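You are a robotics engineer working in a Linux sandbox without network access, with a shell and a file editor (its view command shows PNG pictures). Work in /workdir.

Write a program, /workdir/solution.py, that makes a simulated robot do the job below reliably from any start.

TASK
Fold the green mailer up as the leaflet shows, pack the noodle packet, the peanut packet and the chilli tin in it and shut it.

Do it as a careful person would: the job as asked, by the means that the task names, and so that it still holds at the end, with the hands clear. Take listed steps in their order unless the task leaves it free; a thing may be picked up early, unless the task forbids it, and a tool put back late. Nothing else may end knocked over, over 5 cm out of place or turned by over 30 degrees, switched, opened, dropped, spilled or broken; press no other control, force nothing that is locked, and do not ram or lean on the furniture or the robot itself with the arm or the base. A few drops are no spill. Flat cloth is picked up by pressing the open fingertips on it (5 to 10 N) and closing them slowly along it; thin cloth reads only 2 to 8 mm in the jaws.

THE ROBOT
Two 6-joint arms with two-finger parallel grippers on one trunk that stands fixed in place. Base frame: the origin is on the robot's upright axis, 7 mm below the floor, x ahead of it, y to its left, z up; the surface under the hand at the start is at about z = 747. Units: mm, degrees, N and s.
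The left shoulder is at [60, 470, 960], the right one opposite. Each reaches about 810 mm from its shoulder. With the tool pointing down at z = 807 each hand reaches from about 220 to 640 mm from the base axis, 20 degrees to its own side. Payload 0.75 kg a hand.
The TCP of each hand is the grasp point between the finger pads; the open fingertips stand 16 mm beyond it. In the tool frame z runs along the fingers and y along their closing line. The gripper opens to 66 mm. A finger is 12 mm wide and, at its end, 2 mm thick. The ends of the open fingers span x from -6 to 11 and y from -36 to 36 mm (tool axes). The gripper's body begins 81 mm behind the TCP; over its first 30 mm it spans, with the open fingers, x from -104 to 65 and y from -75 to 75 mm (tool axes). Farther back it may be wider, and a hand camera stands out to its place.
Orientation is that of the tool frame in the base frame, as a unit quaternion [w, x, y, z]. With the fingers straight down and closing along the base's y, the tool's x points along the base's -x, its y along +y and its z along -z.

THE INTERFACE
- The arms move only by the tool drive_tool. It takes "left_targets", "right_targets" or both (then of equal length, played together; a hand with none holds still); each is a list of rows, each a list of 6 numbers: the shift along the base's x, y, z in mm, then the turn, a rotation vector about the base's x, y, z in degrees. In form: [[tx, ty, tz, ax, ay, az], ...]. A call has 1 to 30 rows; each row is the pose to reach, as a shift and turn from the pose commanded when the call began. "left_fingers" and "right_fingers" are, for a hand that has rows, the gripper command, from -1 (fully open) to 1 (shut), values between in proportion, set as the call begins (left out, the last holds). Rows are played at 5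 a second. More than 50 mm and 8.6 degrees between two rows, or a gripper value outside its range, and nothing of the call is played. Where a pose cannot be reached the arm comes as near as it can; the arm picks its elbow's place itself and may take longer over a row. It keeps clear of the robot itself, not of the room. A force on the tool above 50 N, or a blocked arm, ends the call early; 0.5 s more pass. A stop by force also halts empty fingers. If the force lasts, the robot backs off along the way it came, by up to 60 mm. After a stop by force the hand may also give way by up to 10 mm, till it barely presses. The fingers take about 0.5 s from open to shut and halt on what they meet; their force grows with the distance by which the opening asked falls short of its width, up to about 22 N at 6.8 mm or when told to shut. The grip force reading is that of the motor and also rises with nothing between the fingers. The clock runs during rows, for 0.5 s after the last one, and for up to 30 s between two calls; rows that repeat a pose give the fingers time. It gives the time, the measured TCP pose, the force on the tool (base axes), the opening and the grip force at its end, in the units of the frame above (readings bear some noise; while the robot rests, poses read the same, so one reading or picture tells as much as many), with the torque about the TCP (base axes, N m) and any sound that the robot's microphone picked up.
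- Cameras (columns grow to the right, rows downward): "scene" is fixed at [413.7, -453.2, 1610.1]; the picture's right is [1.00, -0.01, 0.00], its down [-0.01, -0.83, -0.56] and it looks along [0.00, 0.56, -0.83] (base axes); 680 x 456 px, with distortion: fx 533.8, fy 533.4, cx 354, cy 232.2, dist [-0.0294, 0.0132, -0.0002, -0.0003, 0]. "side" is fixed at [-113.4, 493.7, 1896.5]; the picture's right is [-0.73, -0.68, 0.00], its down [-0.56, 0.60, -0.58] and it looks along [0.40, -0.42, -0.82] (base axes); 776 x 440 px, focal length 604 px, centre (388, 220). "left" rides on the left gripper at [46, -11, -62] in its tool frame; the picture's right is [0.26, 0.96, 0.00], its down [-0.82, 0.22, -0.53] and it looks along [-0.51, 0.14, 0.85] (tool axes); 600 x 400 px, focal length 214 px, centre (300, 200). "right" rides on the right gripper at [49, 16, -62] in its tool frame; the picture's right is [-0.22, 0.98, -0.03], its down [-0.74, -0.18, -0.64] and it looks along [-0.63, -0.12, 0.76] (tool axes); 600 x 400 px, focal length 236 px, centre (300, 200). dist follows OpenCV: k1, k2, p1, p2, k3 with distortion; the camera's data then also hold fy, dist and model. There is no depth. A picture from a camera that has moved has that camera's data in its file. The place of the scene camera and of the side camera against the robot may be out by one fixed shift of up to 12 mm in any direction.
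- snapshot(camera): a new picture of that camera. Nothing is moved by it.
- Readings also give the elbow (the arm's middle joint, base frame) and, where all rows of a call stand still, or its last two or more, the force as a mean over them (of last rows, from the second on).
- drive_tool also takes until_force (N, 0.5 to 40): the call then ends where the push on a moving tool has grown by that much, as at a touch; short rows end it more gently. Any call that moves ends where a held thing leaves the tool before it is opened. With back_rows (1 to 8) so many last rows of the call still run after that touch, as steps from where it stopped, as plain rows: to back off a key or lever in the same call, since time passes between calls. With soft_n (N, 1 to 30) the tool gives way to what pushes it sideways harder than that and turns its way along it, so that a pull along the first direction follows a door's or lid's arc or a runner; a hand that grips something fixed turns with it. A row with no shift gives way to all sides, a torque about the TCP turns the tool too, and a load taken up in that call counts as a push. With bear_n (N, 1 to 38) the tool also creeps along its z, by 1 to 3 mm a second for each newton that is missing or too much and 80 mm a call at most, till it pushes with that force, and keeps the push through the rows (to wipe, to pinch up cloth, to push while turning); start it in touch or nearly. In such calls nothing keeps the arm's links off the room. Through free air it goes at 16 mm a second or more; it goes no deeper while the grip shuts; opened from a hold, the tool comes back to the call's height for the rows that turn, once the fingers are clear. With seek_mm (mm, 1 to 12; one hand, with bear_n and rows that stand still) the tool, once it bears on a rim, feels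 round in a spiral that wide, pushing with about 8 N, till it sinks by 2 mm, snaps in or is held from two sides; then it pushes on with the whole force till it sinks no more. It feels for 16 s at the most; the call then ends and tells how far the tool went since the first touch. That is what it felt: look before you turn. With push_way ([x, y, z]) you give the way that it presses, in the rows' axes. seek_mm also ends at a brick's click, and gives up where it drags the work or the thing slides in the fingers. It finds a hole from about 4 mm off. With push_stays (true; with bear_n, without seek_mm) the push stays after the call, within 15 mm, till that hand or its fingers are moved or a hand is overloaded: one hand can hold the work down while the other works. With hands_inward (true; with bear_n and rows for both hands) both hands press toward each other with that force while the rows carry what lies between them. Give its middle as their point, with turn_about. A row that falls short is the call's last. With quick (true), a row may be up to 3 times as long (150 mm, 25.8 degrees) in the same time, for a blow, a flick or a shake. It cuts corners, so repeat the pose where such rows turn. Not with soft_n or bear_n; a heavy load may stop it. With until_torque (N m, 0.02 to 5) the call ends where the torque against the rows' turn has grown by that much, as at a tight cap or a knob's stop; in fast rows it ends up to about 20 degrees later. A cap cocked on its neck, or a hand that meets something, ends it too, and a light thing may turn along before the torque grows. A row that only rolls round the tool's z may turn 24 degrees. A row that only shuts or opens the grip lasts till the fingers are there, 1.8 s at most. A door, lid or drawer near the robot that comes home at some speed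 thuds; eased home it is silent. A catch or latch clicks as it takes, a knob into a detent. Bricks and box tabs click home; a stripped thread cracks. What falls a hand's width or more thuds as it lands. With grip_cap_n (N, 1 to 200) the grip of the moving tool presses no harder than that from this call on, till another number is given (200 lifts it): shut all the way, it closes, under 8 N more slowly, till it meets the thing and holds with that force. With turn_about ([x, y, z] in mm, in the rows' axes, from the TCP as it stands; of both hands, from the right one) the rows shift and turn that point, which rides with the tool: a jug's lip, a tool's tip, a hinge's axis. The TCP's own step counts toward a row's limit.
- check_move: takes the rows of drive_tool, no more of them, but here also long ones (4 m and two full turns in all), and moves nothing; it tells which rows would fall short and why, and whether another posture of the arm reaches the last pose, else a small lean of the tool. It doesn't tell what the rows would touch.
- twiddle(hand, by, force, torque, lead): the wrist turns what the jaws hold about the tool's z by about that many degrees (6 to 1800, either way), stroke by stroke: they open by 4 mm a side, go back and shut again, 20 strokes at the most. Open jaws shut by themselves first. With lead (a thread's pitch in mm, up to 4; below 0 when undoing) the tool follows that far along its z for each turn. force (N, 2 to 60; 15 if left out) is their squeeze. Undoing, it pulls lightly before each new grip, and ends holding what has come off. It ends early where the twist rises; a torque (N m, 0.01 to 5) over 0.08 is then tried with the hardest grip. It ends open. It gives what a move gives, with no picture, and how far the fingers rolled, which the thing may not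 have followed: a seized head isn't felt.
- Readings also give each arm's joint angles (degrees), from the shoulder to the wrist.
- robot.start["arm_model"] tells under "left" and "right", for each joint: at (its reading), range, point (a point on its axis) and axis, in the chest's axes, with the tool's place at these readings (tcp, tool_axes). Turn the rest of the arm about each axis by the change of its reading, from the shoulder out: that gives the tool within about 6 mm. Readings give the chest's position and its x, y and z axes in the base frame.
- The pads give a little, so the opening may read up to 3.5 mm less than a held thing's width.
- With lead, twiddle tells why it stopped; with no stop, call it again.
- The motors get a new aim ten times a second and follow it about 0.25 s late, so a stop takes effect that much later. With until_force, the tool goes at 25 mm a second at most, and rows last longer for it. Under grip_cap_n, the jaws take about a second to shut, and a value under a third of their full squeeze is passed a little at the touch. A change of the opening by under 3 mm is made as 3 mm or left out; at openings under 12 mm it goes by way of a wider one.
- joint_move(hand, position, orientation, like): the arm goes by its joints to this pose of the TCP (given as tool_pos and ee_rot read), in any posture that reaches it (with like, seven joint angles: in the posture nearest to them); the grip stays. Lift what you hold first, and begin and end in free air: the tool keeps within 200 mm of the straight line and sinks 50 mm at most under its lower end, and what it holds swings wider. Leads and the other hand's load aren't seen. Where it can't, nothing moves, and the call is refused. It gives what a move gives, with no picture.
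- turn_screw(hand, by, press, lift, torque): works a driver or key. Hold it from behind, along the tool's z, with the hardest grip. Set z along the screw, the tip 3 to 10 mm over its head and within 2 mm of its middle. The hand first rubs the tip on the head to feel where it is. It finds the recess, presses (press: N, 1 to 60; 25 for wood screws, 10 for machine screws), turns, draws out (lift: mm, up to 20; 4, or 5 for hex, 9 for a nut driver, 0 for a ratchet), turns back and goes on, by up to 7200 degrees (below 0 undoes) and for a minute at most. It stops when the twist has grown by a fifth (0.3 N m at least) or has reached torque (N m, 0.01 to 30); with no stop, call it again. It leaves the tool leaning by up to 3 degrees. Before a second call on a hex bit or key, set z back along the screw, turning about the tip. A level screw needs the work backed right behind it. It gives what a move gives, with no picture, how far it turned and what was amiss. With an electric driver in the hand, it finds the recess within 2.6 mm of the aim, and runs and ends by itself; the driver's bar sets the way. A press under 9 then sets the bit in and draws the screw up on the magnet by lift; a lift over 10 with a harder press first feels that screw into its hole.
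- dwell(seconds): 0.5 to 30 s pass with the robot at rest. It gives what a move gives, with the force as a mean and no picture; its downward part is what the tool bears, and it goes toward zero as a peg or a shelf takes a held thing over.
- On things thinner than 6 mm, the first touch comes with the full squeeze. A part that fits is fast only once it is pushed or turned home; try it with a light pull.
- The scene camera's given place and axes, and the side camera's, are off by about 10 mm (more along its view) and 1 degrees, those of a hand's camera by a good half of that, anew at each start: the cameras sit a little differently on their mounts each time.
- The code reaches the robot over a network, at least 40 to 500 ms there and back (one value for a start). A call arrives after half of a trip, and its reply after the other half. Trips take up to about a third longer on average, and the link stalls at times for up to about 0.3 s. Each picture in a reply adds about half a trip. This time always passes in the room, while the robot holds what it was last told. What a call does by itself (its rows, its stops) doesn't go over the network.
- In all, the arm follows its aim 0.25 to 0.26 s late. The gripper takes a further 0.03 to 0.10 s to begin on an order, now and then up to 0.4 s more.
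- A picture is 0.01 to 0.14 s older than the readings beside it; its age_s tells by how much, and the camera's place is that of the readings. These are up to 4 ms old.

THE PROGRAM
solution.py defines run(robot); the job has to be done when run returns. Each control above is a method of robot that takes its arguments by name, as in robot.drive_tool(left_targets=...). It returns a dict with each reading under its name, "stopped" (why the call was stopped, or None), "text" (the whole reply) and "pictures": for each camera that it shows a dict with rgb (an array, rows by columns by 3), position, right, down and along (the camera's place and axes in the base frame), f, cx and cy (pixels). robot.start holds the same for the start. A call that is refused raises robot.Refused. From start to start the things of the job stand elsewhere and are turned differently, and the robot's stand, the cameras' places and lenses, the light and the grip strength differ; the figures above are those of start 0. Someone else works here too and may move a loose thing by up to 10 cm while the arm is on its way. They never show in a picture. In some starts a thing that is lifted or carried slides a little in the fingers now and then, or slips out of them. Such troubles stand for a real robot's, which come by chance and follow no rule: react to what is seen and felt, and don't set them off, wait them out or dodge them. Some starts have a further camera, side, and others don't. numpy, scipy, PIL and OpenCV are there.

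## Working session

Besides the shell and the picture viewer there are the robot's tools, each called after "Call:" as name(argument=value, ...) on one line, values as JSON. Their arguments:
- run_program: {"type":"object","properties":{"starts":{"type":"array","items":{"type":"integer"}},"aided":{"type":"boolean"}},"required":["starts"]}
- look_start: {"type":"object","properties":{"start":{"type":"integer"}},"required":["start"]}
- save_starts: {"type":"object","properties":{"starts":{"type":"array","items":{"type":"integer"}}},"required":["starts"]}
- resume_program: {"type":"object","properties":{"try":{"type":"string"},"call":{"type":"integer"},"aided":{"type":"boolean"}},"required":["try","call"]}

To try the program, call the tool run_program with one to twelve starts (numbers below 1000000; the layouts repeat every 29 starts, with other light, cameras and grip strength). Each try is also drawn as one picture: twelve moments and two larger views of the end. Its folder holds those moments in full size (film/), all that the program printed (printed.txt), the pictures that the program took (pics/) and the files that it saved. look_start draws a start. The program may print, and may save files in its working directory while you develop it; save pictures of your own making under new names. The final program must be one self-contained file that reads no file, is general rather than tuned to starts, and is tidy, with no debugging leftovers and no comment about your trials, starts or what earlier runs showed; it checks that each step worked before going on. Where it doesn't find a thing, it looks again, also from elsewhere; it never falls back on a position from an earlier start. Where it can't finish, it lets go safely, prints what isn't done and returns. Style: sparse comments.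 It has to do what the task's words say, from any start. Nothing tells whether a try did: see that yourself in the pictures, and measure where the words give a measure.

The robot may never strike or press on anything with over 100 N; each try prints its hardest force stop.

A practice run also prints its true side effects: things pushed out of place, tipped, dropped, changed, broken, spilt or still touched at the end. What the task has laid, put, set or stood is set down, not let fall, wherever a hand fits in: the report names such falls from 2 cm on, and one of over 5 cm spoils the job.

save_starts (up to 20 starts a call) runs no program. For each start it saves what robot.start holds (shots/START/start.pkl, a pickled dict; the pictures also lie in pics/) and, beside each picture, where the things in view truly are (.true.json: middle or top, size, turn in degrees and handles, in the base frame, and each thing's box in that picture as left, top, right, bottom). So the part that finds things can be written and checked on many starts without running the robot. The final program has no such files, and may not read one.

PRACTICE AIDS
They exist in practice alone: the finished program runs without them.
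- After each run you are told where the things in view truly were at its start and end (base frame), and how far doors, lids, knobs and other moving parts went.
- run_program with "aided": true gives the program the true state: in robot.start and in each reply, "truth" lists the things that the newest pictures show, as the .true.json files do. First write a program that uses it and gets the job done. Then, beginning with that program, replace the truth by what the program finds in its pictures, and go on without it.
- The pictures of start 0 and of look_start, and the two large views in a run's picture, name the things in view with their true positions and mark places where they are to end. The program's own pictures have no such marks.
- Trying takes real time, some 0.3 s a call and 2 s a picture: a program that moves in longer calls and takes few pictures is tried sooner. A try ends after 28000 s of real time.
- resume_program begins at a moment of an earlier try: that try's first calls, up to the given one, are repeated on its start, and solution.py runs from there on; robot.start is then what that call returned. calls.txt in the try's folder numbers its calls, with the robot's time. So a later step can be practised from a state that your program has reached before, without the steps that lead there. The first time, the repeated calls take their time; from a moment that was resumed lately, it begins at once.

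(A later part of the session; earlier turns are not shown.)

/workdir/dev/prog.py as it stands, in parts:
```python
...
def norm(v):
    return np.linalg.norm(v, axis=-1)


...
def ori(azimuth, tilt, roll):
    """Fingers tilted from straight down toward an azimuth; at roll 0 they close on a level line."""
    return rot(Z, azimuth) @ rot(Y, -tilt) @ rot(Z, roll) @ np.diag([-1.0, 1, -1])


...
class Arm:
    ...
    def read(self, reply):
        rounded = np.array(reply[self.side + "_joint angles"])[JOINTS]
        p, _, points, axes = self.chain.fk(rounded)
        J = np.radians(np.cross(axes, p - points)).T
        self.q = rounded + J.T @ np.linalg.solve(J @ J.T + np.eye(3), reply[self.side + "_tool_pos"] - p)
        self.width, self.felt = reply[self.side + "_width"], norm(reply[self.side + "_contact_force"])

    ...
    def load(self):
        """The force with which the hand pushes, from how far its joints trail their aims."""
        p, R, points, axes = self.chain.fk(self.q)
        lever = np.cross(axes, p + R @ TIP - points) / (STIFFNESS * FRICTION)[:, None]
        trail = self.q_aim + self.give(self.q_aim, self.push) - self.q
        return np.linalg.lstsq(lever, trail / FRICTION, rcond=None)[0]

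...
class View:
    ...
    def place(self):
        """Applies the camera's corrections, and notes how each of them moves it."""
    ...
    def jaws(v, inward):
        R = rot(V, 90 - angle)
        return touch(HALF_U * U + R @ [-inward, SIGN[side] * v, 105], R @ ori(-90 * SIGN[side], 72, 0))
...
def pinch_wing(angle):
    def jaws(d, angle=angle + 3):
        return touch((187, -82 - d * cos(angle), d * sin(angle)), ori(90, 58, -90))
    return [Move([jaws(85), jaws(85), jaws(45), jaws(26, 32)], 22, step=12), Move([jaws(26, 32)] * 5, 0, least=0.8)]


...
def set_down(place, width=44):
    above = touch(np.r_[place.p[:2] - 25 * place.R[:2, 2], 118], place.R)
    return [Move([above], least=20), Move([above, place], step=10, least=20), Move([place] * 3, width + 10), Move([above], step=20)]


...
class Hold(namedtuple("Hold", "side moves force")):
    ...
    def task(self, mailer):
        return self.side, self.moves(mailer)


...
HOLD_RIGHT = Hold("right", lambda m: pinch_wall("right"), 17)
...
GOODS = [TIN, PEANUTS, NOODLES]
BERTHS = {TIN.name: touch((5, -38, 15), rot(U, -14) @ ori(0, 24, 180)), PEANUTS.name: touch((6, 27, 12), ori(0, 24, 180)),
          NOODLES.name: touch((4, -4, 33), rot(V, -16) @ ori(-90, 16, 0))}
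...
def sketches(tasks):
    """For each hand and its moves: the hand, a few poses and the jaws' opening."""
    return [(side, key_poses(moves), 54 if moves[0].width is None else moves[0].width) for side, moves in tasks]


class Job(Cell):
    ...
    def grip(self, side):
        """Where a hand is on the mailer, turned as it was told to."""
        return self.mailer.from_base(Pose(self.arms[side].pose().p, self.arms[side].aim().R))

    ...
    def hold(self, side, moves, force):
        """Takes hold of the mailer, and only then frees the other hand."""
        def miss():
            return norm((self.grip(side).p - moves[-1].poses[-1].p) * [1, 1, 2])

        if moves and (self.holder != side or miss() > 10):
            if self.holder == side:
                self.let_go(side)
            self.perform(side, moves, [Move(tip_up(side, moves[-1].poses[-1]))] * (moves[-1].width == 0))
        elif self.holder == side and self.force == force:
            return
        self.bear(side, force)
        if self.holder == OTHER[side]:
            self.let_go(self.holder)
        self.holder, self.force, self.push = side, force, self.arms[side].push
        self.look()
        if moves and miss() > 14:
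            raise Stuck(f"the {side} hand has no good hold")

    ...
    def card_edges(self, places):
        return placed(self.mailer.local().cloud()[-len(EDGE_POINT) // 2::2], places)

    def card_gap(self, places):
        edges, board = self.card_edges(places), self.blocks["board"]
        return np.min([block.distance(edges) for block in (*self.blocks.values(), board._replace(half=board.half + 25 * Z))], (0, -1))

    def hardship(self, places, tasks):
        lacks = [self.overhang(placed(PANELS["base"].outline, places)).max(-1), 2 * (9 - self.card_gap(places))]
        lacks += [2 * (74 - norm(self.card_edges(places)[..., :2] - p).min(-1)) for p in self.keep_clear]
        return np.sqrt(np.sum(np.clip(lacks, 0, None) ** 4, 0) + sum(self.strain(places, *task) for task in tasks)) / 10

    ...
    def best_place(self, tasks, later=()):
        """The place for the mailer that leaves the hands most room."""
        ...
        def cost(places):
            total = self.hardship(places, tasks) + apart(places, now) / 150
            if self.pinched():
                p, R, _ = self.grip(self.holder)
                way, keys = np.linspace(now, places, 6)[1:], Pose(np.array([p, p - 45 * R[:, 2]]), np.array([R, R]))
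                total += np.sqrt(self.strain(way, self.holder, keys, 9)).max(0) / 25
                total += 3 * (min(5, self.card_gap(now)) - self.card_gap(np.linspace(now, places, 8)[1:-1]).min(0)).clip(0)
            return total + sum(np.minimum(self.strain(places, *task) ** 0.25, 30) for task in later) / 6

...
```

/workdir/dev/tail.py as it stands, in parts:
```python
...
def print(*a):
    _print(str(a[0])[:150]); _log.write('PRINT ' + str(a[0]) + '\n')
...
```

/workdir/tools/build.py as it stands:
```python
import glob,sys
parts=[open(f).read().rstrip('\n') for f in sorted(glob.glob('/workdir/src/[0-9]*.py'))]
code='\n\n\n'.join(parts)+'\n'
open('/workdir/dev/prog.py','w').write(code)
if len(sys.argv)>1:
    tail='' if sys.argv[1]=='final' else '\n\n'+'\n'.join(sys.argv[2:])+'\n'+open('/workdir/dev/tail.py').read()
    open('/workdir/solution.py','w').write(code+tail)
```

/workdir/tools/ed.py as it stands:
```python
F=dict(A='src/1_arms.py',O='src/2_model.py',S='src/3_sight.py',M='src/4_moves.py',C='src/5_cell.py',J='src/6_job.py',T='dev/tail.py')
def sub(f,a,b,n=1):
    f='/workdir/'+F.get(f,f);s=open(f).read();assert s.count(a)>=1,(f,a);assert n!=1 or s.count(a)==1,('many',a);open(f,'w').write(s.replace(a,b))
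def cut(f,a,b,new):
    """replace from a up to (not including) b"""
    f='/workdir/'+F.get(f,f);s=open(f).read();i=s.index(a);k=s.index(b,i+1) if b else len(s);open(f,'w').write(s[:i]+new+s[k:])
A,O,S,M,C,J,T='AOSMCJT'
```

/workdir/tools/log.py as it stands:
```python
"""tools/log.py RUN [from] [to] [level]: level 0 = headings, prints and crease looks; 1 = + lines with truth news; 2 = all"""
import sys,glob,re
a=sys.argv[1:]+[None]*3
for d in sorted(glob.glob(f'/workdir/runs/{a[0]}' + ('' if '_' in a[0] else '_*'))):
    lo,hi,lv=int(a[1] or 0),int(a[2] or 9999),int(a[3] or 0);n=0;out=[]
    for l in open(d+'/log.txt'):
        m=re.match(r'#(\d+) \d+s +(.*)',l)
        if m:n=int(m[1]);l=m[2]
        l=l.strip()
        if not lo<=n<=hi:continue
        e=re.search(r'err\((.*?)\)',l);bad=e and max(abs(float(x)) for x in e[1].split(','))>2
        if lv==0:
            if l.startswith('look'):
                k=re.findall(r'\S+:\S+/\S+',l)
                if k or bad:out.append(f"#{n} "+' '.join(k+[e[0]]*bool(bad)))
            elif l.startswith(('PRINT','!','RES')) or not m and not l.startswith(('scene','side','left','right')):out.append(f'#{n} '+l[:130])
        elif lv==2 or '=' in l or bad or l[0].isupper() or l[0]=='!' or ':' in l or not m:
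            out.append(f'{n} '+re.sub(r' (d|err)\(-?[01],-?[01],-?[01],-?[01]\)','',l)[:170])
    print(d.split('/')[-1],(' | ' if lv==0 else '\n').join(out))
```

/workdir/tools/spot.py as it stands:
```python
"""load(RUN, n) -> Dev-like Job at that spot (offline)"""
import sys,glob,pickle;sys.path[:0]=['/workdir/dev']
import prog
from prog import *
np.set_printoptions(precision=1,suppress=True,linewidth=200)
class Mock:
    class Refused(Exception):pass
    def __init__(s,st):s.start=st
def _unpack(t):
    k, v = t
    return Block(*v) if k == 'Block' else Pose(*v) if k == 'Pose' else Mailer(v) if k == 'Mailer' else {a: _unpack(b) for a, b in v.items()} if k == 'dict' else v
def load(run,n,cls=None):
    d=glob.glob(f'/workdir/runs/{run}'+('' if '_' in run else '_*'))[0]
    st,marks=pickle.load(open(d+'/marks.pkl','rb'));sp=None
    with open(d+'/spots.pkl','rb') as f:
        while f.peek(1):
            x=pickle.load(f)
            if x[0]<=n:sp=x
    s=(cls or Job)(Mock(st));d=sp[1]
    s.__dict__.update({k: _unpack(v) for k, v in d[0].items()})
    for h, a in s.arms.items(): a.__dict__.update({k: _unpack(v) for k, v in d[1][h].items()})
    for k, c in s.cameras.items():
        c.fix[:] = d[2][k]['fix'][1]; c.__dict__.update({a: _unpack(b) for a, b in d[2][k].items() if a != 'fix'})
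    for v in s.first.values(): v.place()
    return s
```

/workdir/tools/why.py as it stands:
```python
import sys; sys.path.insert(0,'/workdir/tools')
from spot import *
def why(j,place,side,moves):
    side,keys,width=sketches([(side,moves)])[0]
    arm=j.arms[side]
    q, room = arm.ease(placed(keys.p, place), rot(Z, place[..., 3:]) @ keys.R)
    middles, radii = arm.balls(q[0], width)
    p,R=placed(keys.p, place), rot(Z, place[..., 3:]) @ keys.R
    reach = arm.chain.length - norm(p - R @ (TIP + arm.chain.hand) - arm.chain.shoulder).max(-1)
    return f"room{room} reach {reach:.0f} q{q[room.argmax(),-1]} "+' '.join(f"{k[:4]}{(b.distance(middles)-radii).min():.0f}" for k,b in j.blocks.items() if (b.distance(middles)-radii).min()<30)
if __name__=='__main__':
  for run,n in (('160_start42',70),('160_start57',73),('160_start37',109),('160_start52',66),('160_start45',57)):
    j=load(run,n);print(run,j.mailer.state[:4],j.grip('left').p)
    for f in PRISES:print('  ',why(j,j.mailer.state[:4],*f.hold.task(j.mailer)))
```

```bash
cd /workdir && cat > /tmp/e.py <<'E'
import sys; sys.path.insert(0,'/workdir/tools')
from ed import *
sub(J,'total += 3 * (min(5, self.card_gap(now)) - self.card_gap(np.linspace(now, places, 8)[1:-1]).min(0)).clip(0)',
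'''shove = (min(5, self.card_gap(now)) - self.card_gap(np.linspace(now, places, 8)[1:-1]).min(0)).clip(0)
                total += 3 * shove + (shove / 4) ** 4''')
sub(M,'ori(90, 58, -90))','ori(90, 54, -90))')
sub(M,'jaws(26, 32)','jaws(26, 36)',2)
sub(J,'if moves and miss() > 14:','if moves and miss() > (14 if force > 1 else 25):')
E
python3 /tmp/e.py; python3 tools/build.py; cat > /tmp/a.py <<'E'
import sys; sys.path.insert(0,'/workdir/tools')
from why import *
for run,n in (('164_start95',727),('160_start37',622),('157_start8',None)):
    if n is None: print(os.popen('grep -A3 "STEP 6" /workdir/runs/157_start8/log.txt').read());break
    import os
    j=load(run,n)
    j.keep_clear = [j.blocks[good.name].middle[:2] for good in GOODS]
    T=[("left", set_down(berth)) for berth in BERTHS.values()]+[HOLD_RIGHT.task(j.mailer)]
    p=j.best_place(sketches(T))
    for pl in (j.mailer.state[:4],p):
        print(pl,j.hardship(pl,sketches(T)),j.card_gap(pl),[round(norm(j.card_edges(pl)[..., :2] - p).min(-1)) for p in j.keep_clear])
        for t in T:print('   ',why(j,pl,*t))
E
python3 /tmp/a.py
```

```text
[547.2 -11.  745.3 -23.8] 52.96627849030938 15.299379091075465 [185, 114, 75]
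    room[-2.5 -2.5] reach 4 q[  45.3   59.8   30.7    7.1   64.6 -157.6] 
    room[1.4 0.4] reach 10 q[  44.1   57.7   33.6   -5.4   69.  -158.8] 
    room[-6.6 -6.6] reach -11 q[ 40.1  68.7  11.3  14.7  82.7 -77.3] 
    room[16.7 16.7] reach 67 q[ 55.   53.3  65.4 -53.5  64.  107.4] 
[542.8  58.9 745.3  -1.7] 0.4237954787879278 19.027748152700536 [122, 74, 73]
    room[12.  0.] reach 43 q[  44.1   46.5   56.3   -5.    53.3 -131.7] 
    room[15.   9.7] reach 53 q[  43.1   44.2   59.4  -14.7   62.1 -132.6] 
    room[15.7  2.9] reach 46 q[ 38.2  45.5  56.1   7.9  58.7 -58.6] 
    room[13.1 13.1] reach 50 q[ 54.   56.9  58.  -52.6  50.5  87.8] nood25
[ 404.9 -134.3  746.3    0.7] 302.0207822438439 9.935867055457749 [208, 120, 49]
    room[-22.1 -22.1] reach -44 q[  65.9   70.1   11.1  -13.5   79.8 -110.5] 
    room[-16. -16.] reach -32 q[  65.4   69.5   11.1  -18.    92.2 -116.4] boar23 nood26
    room[-9.7 -9.7] reach -19 q[ 61.3  68.8  11.1  -2.5  81.  -31.1] 
    room[34.2 43.8] reach 290 q[ 51.5  23.3 128.3  81.5 -29.7 -39.2] 
[543.3  35.9 746.3  -2.3] 4.498065103868667 19.922206581130737 [134, 78, 76]
    room[ 7.4 -0.1] reach 26 q[  45.7   51.2   47.2   -4.9   57.7 -131.1] 
    room[11.   9.2] reach 37 q[  44.7   48.6   51.1  -14.2   66.1 -132.6] 
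    room[11.4  2.3] reach 30 q[ 40.   50.   47.5   7.3  62.7 -56.6] 
    room[16.9 16.9] reach 67 q[ 52.6  53.1  65.7 -55.2  47.6  90.9] 
```

```bash
cd /workdir && cat >> tools/spot.py <<'E'
def mark(run,k,cls=None):
    d=glob.glob(f'/workdir/runs/{run}'+('' if '_' in run else '_*'))[0]
    st,marks=pickle.load(open(d+'/marks.pkl','rb'))
    s=(cls or Job)(Mock(st));d=marks[k][1]
    s.__dict__.update({k: _unpack(v) for k, v in d[0].items()})
    for h, a in s.arms.items(): a.__dict__.update({k: _unpack(v) for k, v in d[1][h].items()})
    for k, c in s.cameras.items():
        c.fix[:] = d[2][k]['fix'][1]; c.__dict__.update({a: _unpack(b) for a, b in d[2][k].items() if a != 'fix'})
    for v in s.first.values(): v.place()
    return s
E
cat > /tmp/a.py <<'E'
import sys; sys.path.insert(0,'/workdir/tools')
from why import *
for run in ('164_start95','160_start37'):
  for rep in range(2):
    j=mark(run,6);j.rng=np.random.default_rng(rep)
    j.keep_clear = [j.blocks[good.name].middle[:2] for good in GOODS]
    T=[("left", set_down(berth)) for berth in BERTHS.values()]+[HOLD_RIGHT.task(j.mailer)]
    g=j.grip('right');j.grip=lambda s:g
    for k in range(3):
        pl=j.best_place(sketches(T))
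        print(pl,j.hardship(pl,sketches(T)).round(),j.card_gap(pl).round());j.mailer.state[:4]=pl
    print()
E
python3 /tmp/a.py; python3 tools/log.py 164_start95 728 920 1 | grep -v spot | cut -c1-150 | head -30
```

```text
[545.3  42.6 745.3  -5.1] 2.0 18.0
[541.9  47.5 745.3  -0.9] 2.0 19.0
[542.9  46.6 745.3  -1. ] 2.0 20.0

[543.3  47.7 745.3  -2.8] 2.0 18.0
[543.3  47.7 745.3  -2.8] 2.0 18.0
[543.3  47.7 745.3  -2.8] 2.0 18.0

[ 387.4 -147.7  746.3  -13.4] 143.0 12.0
[ 387.4 -147.   746.3  -12.9] 142.0 12.0
[ 385.  -146.8  746.3  -13.6] 142.0 11.0

[ 387.8 -146.6  746.3  -14.9] 143.0 11.0
[ 388.  -147.2  746.3  -14.2] 143.0 11.0
[ 384.5 -145.1  746.3  -12.4] 142.0 10.0

164_start95 728 STEP 6 packing the goods
728 PLACE (541,38,745,-1)
730 r(1,-95,25) e(0,0,0) L(1,1,-13) w8 M=538,33,747,-2,0
734 r(-26,-121,102) e(2,-3,-4) L(-2,-1,0) w28 Rinner=97
739 go1 l(-228,96,166) e(0,0,-1) L(1,-1,0) w66 small =399,250,750,21,0
749 l(-180,277,9) e(1,1,4) L(4,-2,-12) w60 noodle=455,152,764,-160,0 peanut=431,252,763,-12,0 chilli=369,316,763,-157,0 small =401,249,750,20,0
750 PRINT packing the chilli tin: the fingers lost their hold
761 l(-177,282,9) e(1,0,4) L(3,-1,-7) w66 M=539,31,747,-2,0
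762 l(-177,282,9) e(1,1,4) L(4,-2,-14) w50 M=541,28,747,-1,0 noodle=459,149,764,-161,0 peanut=436,250,763,-13,0 small =408,247,750,19,0
763 l(-179,282,80) e(-1,0,-0) L(1,0,-1) w50 chilli=367,316,834,-156,0
765 go2 l(-5,-31,120) e(0,1,2) L(-3,3,1) w50 chilli=531,1,873,123,14
769 l(-4,-31,120) e(1,1,2) L(2,-2,-1) w50 chilli=535,-2,873,123,14
770 l(4,-39,18) e(-1,-1,3) L(5,-4,-4) w50 chilli=544,-10,772,123,14
771 l(4,-39,14) e(-1,-1,-1) L(-7,7,5) w60 chilli=544,-11,758,122,0
785 l(-106,224,12) e(2,1,5) L(2,-2,-2) w44 M=542,25,747,0,0 noodle=458,146,764,-162,0 peanut=437,254,763,-14,0 small =407,243,750,19,0
786 l(-108,223,80) e(0,1,-2) L(1,-1,-0) w44 peanut=435,253,831,-13,1
787 ! refused peanut=424,126,1081,-78,41 chilli=545,-14,758,123,0
788 go2 l(-4,27,120) e(1,0,2) L(4,-3,-2) w44 peanut=541,54,871,-178,9
792 l(-4,27,120) e(0,0,2) L(7,-6,-5) w44 peanut=541,52,871,-178,9
793 l(6,27,14) e(0,0,2) L(-1,1,-1) w44 peanut=552,51,765,-178,9
794 l(6,27,14) e(0,0,2) L(-1,1,0) w53 peanut=552,51,758,-178,0
807 l(-82,120,9) e(3,-3,4) L(-2,1,-3) w39 noodle=459,144,764,-162,0
808 l(-85,123,78) e(0,1,-2) L(0,-1,1) w39 noodle=455,148,833,-162,1
810 go2 l(-2,2,120) e(0,0,2) L(-5,5,2) w39 noodle=539,30,875,93,17
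815 l(4,-4,34) e(0,0,1) L(0,0,-1) w39 noodle=545,22,789,93,16
816 l(6,-3,36) e(2,1,3) L(5,-5,-4) w49 noodle=547,22,777,92,1
817 STEP 7 folding the lid's flaps
817 CREASE left wing
831 PLACE (545,39,745,13)
833 r(6,-96,48) e(1,0,0) L(0,0,-16) w8 M=540,33,747,13,0
```

```bash
cd /workdir && ls && wc -l src/* && cat src/6_job.py
```

```text
dev
mk
pics
runs
shots
solution.py
src
start0
tools
view
  348 src/1_arms.py
  148 src/2_model.py
  320 src/3_sight.py
  375 src/4_moves.py
  267 src/5_cell.py
  533 src/6_job.py
 1991 total
# ---------------------------------------------------------------- the job

ROOM = 14


def apart(a, b):
    return norm((a - b) * [1, 1, 0, 2.5])


def placed(points, places):
    return points @ rot(Z, -places[..., 3]) + places[..., None, :3]


def sketches(tasks):
    """For each hand and its moves: the hand, a few poses and the jaws' opening."""
    return [(side, key_poses(moves), 54 if moves[0].width is None else moves[0].width) for side, moves in tasks]


class Job(Cell):
    """One hand always holds the mailer while the other folds."""

    holder = None
    force = 0
    push = np.zeros(6)
    keep_clear = []

    def act(self, side, move):
        """Plays one move, while a hand that presses the blank down leans against its push."""
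        arm, other = self.arms[side], self.arms[OTHER[side]]
        poses, hold = [arm.aim()], other.aim()
        for pose in move.poses:
            pose = self.mailer.to_base(pose)
            poses += between(poses[-1], pose, min(move.step, 12 / max(0.1, unit(poses[-1].p - pose.p)[2])), 7)
        paths = {side: arm.follow(poses[1:])}
        if self.holder == other.side and other.width > 25:
            shares = [(-0.5 * pose.push[:3] * [1, 1, 0], pose.p - hold.p) for pose in poses[1:]]
            paths[other.side] = [(other.q_aim, self.push + np.r_[f, np.cross(lever, f) * Z]) for f, lever in shares]
        self.play(paths, {} if move.width is None else {side: move.width}, move.cap)
        if arm.width < move.least:
            raise Stuck("the fingers lost their hold")
        if norm(arm.pose().p - poses[-1].p) > move.slack:
            raise Stuck(f"the {side} hand was held off its way")

    def give_way(self, side, points, sizes=0):
        """Parks an idle arm that is near the points."""
        middles, radii = self.arms[side].balls(self.arms[side].q)
        if self.holder != side and (np.min(norm(points[..., None, :] - middles) - radii, -1) - sizes).min() < 12:
            self.park(side)

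    def approach(self, side, moves, later=()):
        """Goes to where the moves begin, with the wrist in the posture that suits them and what comes later."""
        arm = self.arms[side]
        (_, room), (q, ahead) = (arm.ease(*self.mailer.to_base(key_poses(k))[:2]) for k in (moves, [*moves, *later]))
        q = q[np.argmax(np.minimum(room, 12) + np.minimum(ahead, 22) / 2 - norm(q[:, 0] - arm.q) / 100)]
        self.give_way(OTHER[side], *arm.balls(q))
        self.travel(side, q[0])

    def perform(self, side, moves, later=()):
        self.approach(side, moves, later)
        if not self.holder or not self.arms[self.holder].push.any():
            self.renew_hold()
            self.look()
        self.play_all(side, moves)

    def renew_hold(self):
        if self.holder:
            self.bear(self.holder, self.force)
            self.push = self.arms[self.holder].push

    def grip(self, side):
        """Where a hand is on the mailer, turned as it was told to."""
        return self.mailer.from_base(Pose(self.arms[side].pose().p, self.arms[side].aim().R))

    def shift(self, side, ways, width=None, down=0):
        """Moves a hand from where it is, without turning it."""
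        p, R, _ = self.grip(side)
        self.act(side, Move([touch(p + way, R, 0, -k * Z) for way, k in zip(ways, np.resize(down, len(ways)))], width))

    def bear(self, side, force):
        """Presses a hand down in stages and short of the force stop, which counts the joints' friction in."""
        arm, now = self.arms[side], -self.arms[side].push[2]
        goal = min(force * 0.8 ** arm.overloads, now + 15, max(10, now + 39 - arm.felt))
        self.shift(side, np.zeros((4, 3)), down=np.linspace(now, goal, 5)[1:])
        if now + 15 == goal < force:
            self.bear(side, force)

    def let_go(self, side):
        self.bear(side, 0)
        self.arms[side].overloads = 0
        if self.arms[side].pinches():
            self.act(side, release(side, self.grip(side)))
        else:
            self.shift(side, [16 * (Z - self.grip(side).R[:, 2])])
        if self.holder == side:
            self.holder = None

    def hold(self, side, moves, force):
        """Takes hold of the mailer, and only then frees the other hand."""
        def miss():
            return norm((self.grip(side).p - moves[-1].poses[-1].p) * [1, 1, 2])

        if moves and (self.holder != side or miss() > 10):
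            if self.holder == side:
                self.let_go(side)
            self.perform(side, moves, [Move(tip_up(side, moves[-1].poses[-1]))] * (moves[-1].width == 0))
        elif self.holder == side and self.force == force:
            return
        self.bear(side, force)
        if self.holder == OTHER[side]:
            self.let_go(self.holder)
        self.holder, self.force, self.push = side, force, self.arms[side].push
        self.look()
        if moves and miss() > (14 if force > 1 else 25):
            raise Stuck(f"the {side} hand has no good hold")

    def strain(self, places, side, keys, width):
        """By place of the mailer, how much a hand lacks of room to its limits, to things and to the table's edge."""
        arm = self.arms[side]
        wrists = [arm.wrist()] if norm(keys.p - self.grip(side).p).min() < 20 else [0, 1]
        q, room = arm.ease(placed(keys.p, places), rot(Z, places[..., 3:]) @ keys.R)
        middles, radii = arm.balls(q[0], width)
        distances = [block.distance(middles) for block in self.blocks.values()]
        distances.append(PLATFORM.distance(arm.balls(q[0] - arm.offset, width)[0]))  # as the robot itself reckons
        gaps = [room.take(wrists, 0).max(0)] + [(distance - radii).min((-1, -2)) for distance in distances]
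        over = np.where(middles[..., 2] < self.mailer["z"] + 10, self.overhang(middles), 0).max((-1, -2))
        return np.sum(np.clip([*(ROOM - np.array(gaps)), over], 0, None) ** 4, 0)

    def card_edges(self, places):
        return placed(self.mailer.local().cloud()[-len(EDGE_POINT) // 2::2], places)

    def card_gap(self, places):
        edges, board = self.card_edges(places), self.blocks["board"]
        return np.min([block.distance(edges) for block in (*self.blocks.values(), board._replace(half=board.half + 25 * Z))], (0, -1))

    def hardship(self, places, tasks):
        lacks = [self.overhang(placed(PANELS["base"].outline, places)).max(-1), 2 * (9 - self.card_gap(places))]
        lacks += [2 * (74 - norm(self.card_edges(places)[..., :2] - p).min(-1)) for p in self.keep_clear]
        return np.sqrt(np.sum(np.clip(lacks, 0, None) ** 4, 0) + sum(self.strain(places, *task) for task in tasks)) / 10

    def least_hardship(self, tasks):
        return self.hardship(self.best_place(tasks), tasks)

    def best_place(self, tasks, later=()):
        """The place for the mailer that leaves the hands most room."""
        now = self.mailer.state[:4]

        def cost(places):
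            total = self.hardship(places, tasks) + apart(places, now) / 150
            if self.pinched():
                p, R, _ = self.grip(self.holder)
                way, keys = np.linspace(now, places, 6)[1:], Pose(np.array([p, p - 45 * R[:, 2]]), np.array([R, R]))
                total += np.sqrt(self.strain(way, self.holder, keys, 9)).max(0) / 25
                shove = (min(5, self.card_gap(now)) - self.card_gap(np.linspace(now, places, 8)[1:-1]).min(0)).clip(0)
                total += 3 * shove + (shove / 4) ** 4
            return total + sum(np.minimum(self.strain(places, *task) ** 0.25, 30) for task in later) / 6

        return breed(cost, now, [80, 80, 0, 30], self.rng)

    def pushes(self):
        """Ways of a fingertip against the free edges that lie on the table, and where they take the mailer."""
        local = self.mailer.local()
        (R, t), card = local.frames(), local.cloud()
        points, tree = turned(R[EDGE_PANEL], EDGE_POINT) + t[EDGE_PANEL], cKDTree(card * [1, 1, 0.3])
        free = (points[:, 2] < 1) & (tree.query(points + 16 * EDGE_OUT)[0] > 14)
        for along in (-16, 16):
            free &= tree.query(points + along * EDGE_ALONG - 3 * EDGE_OUT)[0] < 6.5
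        points, inward = points[free][::2], -EDGE_OUT[free][::2]
        middle = card.mean(0) * [1, 1, 0]
        spin = np.cross(points - middle, inward) / np.mean(norm(card[card[:, 2] < 1] - middle) ** 2)
        pace = 4 / norm(inward + np.cross(spin, points - middle))[:, None]
        places = [np.tile(self.mailer.state[:4], (len(points), 1))]
        for _ in range(30):
            shift = turned(rot(Z, places[-1][:, 3]), inward - np.cross(spin, middle))
            places.append(places[-1] + np.c_[shift, np.degrees(spin[:, 2])] * pace)
        return points, inward, np.stack(places, 1)

    def nudge(self, place):
        """Pushes the mailer toward a place with the shut fingertips; False if no push brings it nearer."""
        points, inward, places = self.pushes()
        gaps = self.card_gap(places)
        cost = apart(places, place) + 3 * np.maximum.accumulate((np.minimum(gaps[:, :1], 6) - gaps).clip(0), 1)
        gauges = {side: self.gauge(side) for side in SIGN}
        for i, k in zip(*np.unravel_index(np.argsort(cost, None), cost.shape)):
            if cost[i, k] > cost[i, 0] * 0.95 - 1:
                return False
            stage, gap, up = np.array([(0, 15, 70), (0, 15, 0), *[(n, 4, 0) for n in (*range(0, k, 4), k, k)],
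                                       (k, 15, 3), (k, 15, 70)]).T
            turns = rot(Z, places[i, stage, 3])
            way = turned(turns, points[i] - np.outer(gap, inward[i]) + np.outer(up, Z)) + places[i, stage, :3]
            for side in sorted(SIGN, key=lambda s: -SIGN[s] * (points[i, 1] - 60)):
                outward = atan2(*(way[0] - self.arms[side].chain.shoulder)[1::-1]) - self.mailer["yaw"]
                R = np.array([turns @ ori(outward, *angles) for angles in product((0, -20, 20, 36, -36), (0, 90, -90))])
                q, room = self.arms[side].ease(way, R)
                for wrist, n in np.argwhere(room > 6):
                    if any(map(self.arms[side].digs, q[wrist, n, 1:], unit(np.diff(way[1:-3], axis=0)))):
                        continue
                    gap = gauges[side](q[wrist, n], 0)[1]
                    if gap[:3, :, 2].min() > 10 and gap[..., 3].min() > ROOM and gap[..., 4:].min() > 4 and self.overhang(way).max() < 0:
                        if gap[..., 1].min() < 100 or self.arms[OTHER[side]].pose().p[2] < place[2] + 150:
                            self.park(OTHER[side])
                        self.travel(side, q[wrist, n, 0])
                        forces = (1.5 * turns @ inward[i] - 3.5 * Z) * (up == 0)[:, None]
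                        poses = [self.mailer.from_base(touch(*pose, 0, f)) for *pose, f in zip(way, R[n], forces)]
                        with suppress(Stuck):
                            self.act(side, Move(poses[:1] * 3 + poses, 0, step=18))
                            self.mailer.state[:4] = places[i, k]
                            return True
                        self.shift(side, [60 * Z])
                        self.look()
                        return False

    def carry(self, place, sides):
        """Slides the mailer to a place by the wall that a hand pinches; the other hand may ride along."""
        now = self.mailer.state[:4]
        way = np.array([now, *np.linspace(now, place, int(apart(place, now) / 14) + 2) + [0, 0, 4, 0], place])
        grips = {side: touch(*self.grip(side)[:2], 0, -Z) for side in sides}
        paths = {side: self.arms[side].follow([Mailer(k).to_base(grip) for k in way]) for side, grip in grips.items()}
        if len(sides) == 1:
            self.give_way(OTHER[self.holder], placed(self.mailer.local().cloud(), way))
            self.give_way(OTHER[self.holder], *self.arms[self.holder].balls(np.array(paths[self.holder])[:, 0]))
        self.play(paths)
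        self.mailer.state[:4] = place
        self.renew_hold()

    def pinched(self):
        return self.holder and self.arms[self.holder].pinches()

    def handles(self):
        """The hands and moves by which the mailer can be pinched as it is now."""
        mailer, lean = self.mailer, self.mailer["back"] + 0.4 * self.mailer["lid"]
        if mailer["back"] < 8 and mailer["right wing"] > 14:
            yield "right", pinch_wing(mailer["right wing"])
        for side in ("right", "left"):
            if mailer["back"] > 34 and mailer["lid"] < 20:
                yield side, pinch_wall(side) if mailer[side + " top"] > 70 else pinch_lid(side, lean, mailer[side + " wing"])

    def make_room(self, *tasks, later=(), both=False):
        """Moves the mailer to where the hands can do the tasks, and if possible the later ones too."""
        tasks, later, now = sketches(tasks), sketches(later), self.mailer.state[:4]
        if self.hardship(now, tasks) < 4:
            return
        for side, moves in self.handles():
            if not self.pinched() and self.strain(now, side, key_poses(moves), 44) < 12 ** 4:
                if self.hardship(now, tasks) < self.least_hardship(tasks) + 3:
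                    return
                self.hold(side, moves, 1)
        place = self.best_place(tasks, later)
        for count in range(0, 12, 3 if self.pinched() else 1):
            if self.hardship(now, tasks) < self.hardship(place, tasks) + 3 + count or apart(now, place) < 5 + count:
                return
            if self.pinched():
                self.carry(place, SIGN if both else [self.holder])
            else:
                if self.holder:
                    self.let_go(self.holder)
                if not self.nudge(place):
                    return
            self.look()

    def back_off(self, side):
        """Frees a hand after a mishap, and renews the other's hold."""
        width = self.arms[side].width
        with suppress(Stuck):
            self.shift(side, [0 * Z, -45 * self.grip(side).R[:, 2] + 10 * Z], width + 30 if width > 0.5 else None)
        if self.holder == side:
            self.holder = None
        with suppress(Stuck):
            self.renew_hold()

    def clear_hands(self):
        for side in sorted(SIGN, key=lambda s: s == self.holder):
            with suppress(Stuck):
                if self.arms[side].pose().p[2] < self.mailer["z"] + 150:
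                    self.let_go(side)
            with suppress(Stuck):
                self.park(side)

    def review(self, side, *creases):
        """Looks at the creases with one hand drawn back or, if that is not enough, with both out of the way."""
        try:
            self.step_back(side)
            self.look(*creases)
        except Stuck:
            self.clear_hands()
            self.step_back(OTHER[side])
            self.look(*creases)

    def crease(self, fold, later=()):
        """Repeats a fold till its crease stays folded."""
        def strain(hold):
            return max(self.strain(mailer.state[:4], *sketches([hold.task(mailer)])[0]), (ROOM - 4) ** 4)

        mailer, (name, side, moves, hold, expected, enough, spares) = self.mailer, fold
        for attempt in range(9):
            mailer.misses, most = attempt, max(mailer[name], expected) + 8
            try:
                if self.holder != hold.side and hold.moves(mailer)[-1].width == 0:
                    self.make_room(hold.task(mailer))
                    self.hold(*hold.task(mailer), hold.force)
                for _ in range(2 if spares else 1):
                    self.make_room((side, moves(mailer)), hold.task(mailer), later=later)
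                    hold = min([fold.hold, *spares], key=strain)
                self.hold(*hold.task(mailer), hold.force)
                self.perform(side, moves(mailer))
                mailer[name] = expected
                mailer["lid"] *= name != "tuck"
            except Stuck as mishap:
                print(f"folding the {name}: {mishap}")
                self.back_off(side)
            self.review(side, name)
            mailer[name] = min(mailer[name], most)
            if (mailer[name] - enough) * (expected - enough) >= 0:
                return
        raise Stuck(f"the {name} does not stay folded")

    def creases(self, folds, ahead=()):
        for i, fold in enumerate(folds):
            mailer, later = Mailer(self.mailer.state), []
            for before, coming in zip([*folds, *ahead][i:i + 3], [*folds, *ahead][i + 1:]):
                mailer[before.name] = before.expected
                later += coming.tasks(mailer)
            self.crease(fold, later)

    def play_all(self, side, moves):
        for move in moves:
            self.act(side, move)

    def scoop(self, side, later):
        """Gets a finger under a flat side while the holding hand tips the mailer."""
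        beside, under = under_side(side)
        self.perform(side, [beside], later)
        tipped = tip_up(self.holder, self.grip(self.holder))
        self.act(self.holder, Move(tipped))
        try:
            self.act(side, under)
        finally:
            self.act(self.holder, Move(tipped[::-1]))
            self.renew_hold()
        self.mailer[side + " outer"] = 28
        self.look(side + " outer")
        if self.mailer[side + " outer"] < 12:
            raise Stuck("the side does not lie on the finger")

    def roll_side(self, side):
        """Rolls a side wall over the ears and pinches it shut."""
        mailer, other = self.mailer, OTHER[side]
        bent = mailer[side + " top"] + mailer[side + " inner"] > 50
        lift = raise_bent_side(side) if bent else under_side(side) + raise_side(side)
        finish = finish_roll(side) + seat_tabs(side)
        if side == "left" and (self.holder != other or self.grip(other).p[0] < 5.5 or abs(mailer.rise() - 85.5) > 4):
            if self.holder == other:
                self.let_go(other)
            mailer["back"] = 81
            self.look()
        if side == "left" or self.holder != other:
            hold = HOLD_EAR if side == "left" else HOLD_LEFT
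            self.hold(*hold.task(mailer), hold.force)
        tipping = (other, [Move(tip_up(other, self.grip(other)), 9)])
        ahead = finish
        if self.least_hardship(sketches([(side, lift + finish), tipping])) > 10:
            # The mailer can come nearer to this arm only once the side is off the table.
            ahead = [Move([Pose(pose.p + 90 * SIGN[side] * V, pose.R) for pose in move.poses]) for move in finish]
        self.make_room((side, lift + ahead), tipping)
        if bent:
            self.perform(side, lift, ahead)
        else:
            self.scoop(side, lift + ahead)
            self.play_all(side, raise_side(side))
        mailer.fold(side, {"outer": 90, "top": 67, "inner": 12, "back ear": 90, "front ear": 90})
        self.make_room((side, finish), (other, [Move([self.grip(other)], 9)]), both=True)
        self.play_all(side, finish_roll(side))
        for _ in range(7):
            if self.arms[side].width > 10:
                self.play_all(side, squeeze_side(side))
        if self.arms[side].width > 12:
            raise Stuck("the wall does not close")
        mailer.fold(side, {"top": 81, "inner": 99})
        mailer["back"] = mailer["front"] = 86 if side == "left" else 89

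    def seat(self, side):
        for grip, down in ((None, 10), (None, 16), (14, 18), (14, 20), (10, 20), (10, 22), (8, 22), (8, 22)):
            if self.clicks < 2:
                self.play_all(side, seat_tabs(side, grip, down))
        self.bear(side, 0)
        self.shift(side, [0 * Z] * 2, 26)
        self.look()
        self.play_all(side, press_top(side))
        if self.clicks < 2:
            raise Stuck("the tabs did not click")
        self.play_all(side, regrip(side))

    def lock(self, side):
        self.clicks = 0
        for _ in range(4):
            try:
                if side == FLAT_WING.side and FLAT_WING.enough < self.mailer[FLAT_WING.name] < 40:
                    self.crease(FLAT_WING)
                self.roll_side(side)
                self.seat(side)
                self.hold(side, None, 12)
            except Stuck as mishap:
                print(f"locking the {side} side: {mishap}")
                self.back_off(side)
            if self.clicks >= 2:
                return
            self.mailer.fold(side, {part: 0.61 * max(0, self.mailer[f"{side} {part}"] - 15) for part in ("outer", "top", "inner")})
            self.clear_hands()
            self.review(side, side + " outer", side + " top", side + " inner", side + " wing")
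        raise Stuck(f"the {side} side does not lock")

    def best_grasp(self, good, block):
        """The grasp with room for arm and fingers that leans most nearly as the hand will in the mailer."""
        arm, gauge, berth = self.arms["left"], self.gauge("left"), BERTHS[good.name]
        ease, last = np.array([9, 20, 7, 9, 2.5]), arm.postures(*self.mailer.to_base(berth)[:2])

        def grasp(turn, lean, tilt, along, across):
            frame = block.R @ rot(Z, turn)
            offset = np.stack([along, across, np.abs(tilt) / 6 - 2], -1)
            return Pose(block.middle + turned(frame, offset), frame @ rot(X, tilt) @ ori(0, lean, 0))

        def cost(x):
            p, R, _ = pose = grasp(*x.T)
            q, room = arm.ease(np.stack([p, p + 75 * Z, poised(pose)], 1), np.stack([R] * 3, 1))
            lack = np.c_[10 - room.max(0), 6 - gauge(q[0], 2 * block.half[1] + 14)[1][..., 1:].min((1, 2))]
            off = np.c_[((x[:, 0] + 90) % 180 - 90) * (good is not TIN), x[:, 1:] - level[1:]]
            swing = norm(q[room.argmax(0), range(len(x)), :1] - last).min(1)
            return norm(lack.clip(0) / 2.5) ** 2 + norm(off / ease) ** 2 + swing / 150

        level = np.array([0, -np.degrees(np.arcsin(berth.R[2, 0])), 0, 0, 0])
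        spread = np.r_[60, ease[1:]] if good is TIN else ease
        found = np.array([breed(cost, level + [turn, 0, 0, 0, 0], spread, self.rng) for turn in (0, 180)])
        return grasp(*found[cost(found).argmin()])

    def fetch(self, good):
        """Takes a good, after a last look from just above it, and sets it down in the mailer."""
        arm, planned = self.arms["left"], self.blocks.pop(good.name)
        grasp, width = self.best_grasp(good, planned), 2 * planned.half[1]
        self.approach("left", pick_up(self.mailer.from_base(grasp), width))
        self.spot(self.view("left"), good, planned.middle, norm(planned.half) + 16, 0.42)
        seen = self.blocks.pop(good.name, None)
        if not seen or norm(seen.middle - planned.middle) > 14 or abs(seen.R[:, 0] @ planned.R[:, 1]) > sin(9):
            raise Stuck("it is no longer where it was")
        grasp = Pose(grasp.p + seen.middle - planned.middle, grasp.R)
        self.play_all("left", pick_up(self.mailer.from_base(grasp), width))
        held, arm.carried = arm.width, np.array([(TIP[0] + k * (planned.half[0] - 20), 0, TIP[2], 26) for k in (-1, 1)])
        try:
            self.perform("left", set_down(BERTHS[good.name], held))
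        except Stuck:
            if abs(arm.width - held) < 4:
                put_back = set_down(self.mailer.from_base(grasp), held)
                self.approach("left", put_back)
                self.play_all("left", put_back)
            raise
        finally:
            arm.carried = arm.carried[:0]

    def stow(self, goods):
        """Gets the first of the goods into the mailer, also after it was moved or has slipped."""
        good = goods[0]
        for attempt in range(6):
            self.shift("left", [0 * Z], 66)
            self.seek([good], goods)
            self.look()
            if attempt and self.mailer.holds(self.blocks[good.name].middle):
                return self.blocks.pop(good.name)
            try:
                return self.fetch(good)
            except Stuck as mishap:
                print(f"packing the {good.name}: {mishap}")
                self.shift("left", [0 * Z, 0 * Z, 60 * Z], max(self.arms["left"].width + 10, 30))
        raise Stuck(f"the {good.name} does not get into the mailer")

    def pack(self):
        self.keep_clear = [self.blocks[good.name].middle[:2] for good in GOODS]
        with suppress(Stuck):
            self.make_room(*[("left", set_down(berth)) for berth in BERTHS.values()], HOLD_RIGHT.task(self.mailer))
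        self.keep_clear = []
        self.let_go("right")
        self.park("right")
        for k in range(len(GOODS)):
            self.stow(GOODS[k:])

    def tucked_in(self):
        lid, tuck = self.mailer["lid"], self.mailer["tuck"]
        return lid > 72 or self.mailer.local().holds(on_tuck(lid, tuck, [-6, 0, 45])[0])

    def shut(self):
        """Shuts the lid till it is felt to be level with the rim and seen to stay down."""
        mailer = self.mailer
        for _ in range(4):
            level = False
            for _ in range(2):
                if not self.tucked_in() and (mailer["lid"] > 13 or mailer["tuck"] < 45):
                    self.crease(FLAPS[1]._replace(hold=HOLD_RIM if mailer["lid"] > 20 else HOLD_LEFT))
            try:
                self.make_room(("right", shut_lid(0, 59)), HOLD_RIM.task(mailer))
                self.hold(*HOLD_RIM.task(mailer), HOLD_RIM.force)
                self.perform("right", press_lid() if self.tucked_in() else shut_lid(mailer["lid"], mailer["tuck"]))
                level = abs(self.grip("right").p[2] - WALL) < 7
                mailer["lid"] = mailer["tuck"] = 90
                self.let_go("left")
                self.shift("right", [10 * Z, 100 * Z])
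            except Stuck as mishap:
                print(f"shutting the lid: {mishap}")
                self.back_off("right")
            self.review("right", "lid", "tuck")
            if level and mailer["lid"] > 72:
                return
        raise Stuck("the lid does not stay shut")

    def steps(self):
        return [("finding the things", self.calibrate),
                ("raising the back wall", lambda: self.creases([PRISE, *WALLS[:2]], WALLS[2:] + EARS)),
                ("raising the front wall", lambda: self.creases(WALLS[2:], EARS)),
                ("folding the ears in", lambda: self.creases(EARS)),
                ("locking the left side", lambda: self.lock("left")),
                ("locking the right side", lambda: self.lock("right")),
                ("packing the goods", self.pack),
                ("folding the lid's flaps", lambda: self.creases(FLAPS)),
                ("shutting the lid", self.shut)]


def run(robot):
    job = Job(robot)
    steps = job.steps()
    try:
        while steps:
            steps[0][1]()
            steps.pop(0)
    except Stuck as reason:
        print(f"Stopped: {reason}. Not done: {', '.join(name for name, _ in steps)}.")
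    if job.mailer:
        job.clear_hands()
```

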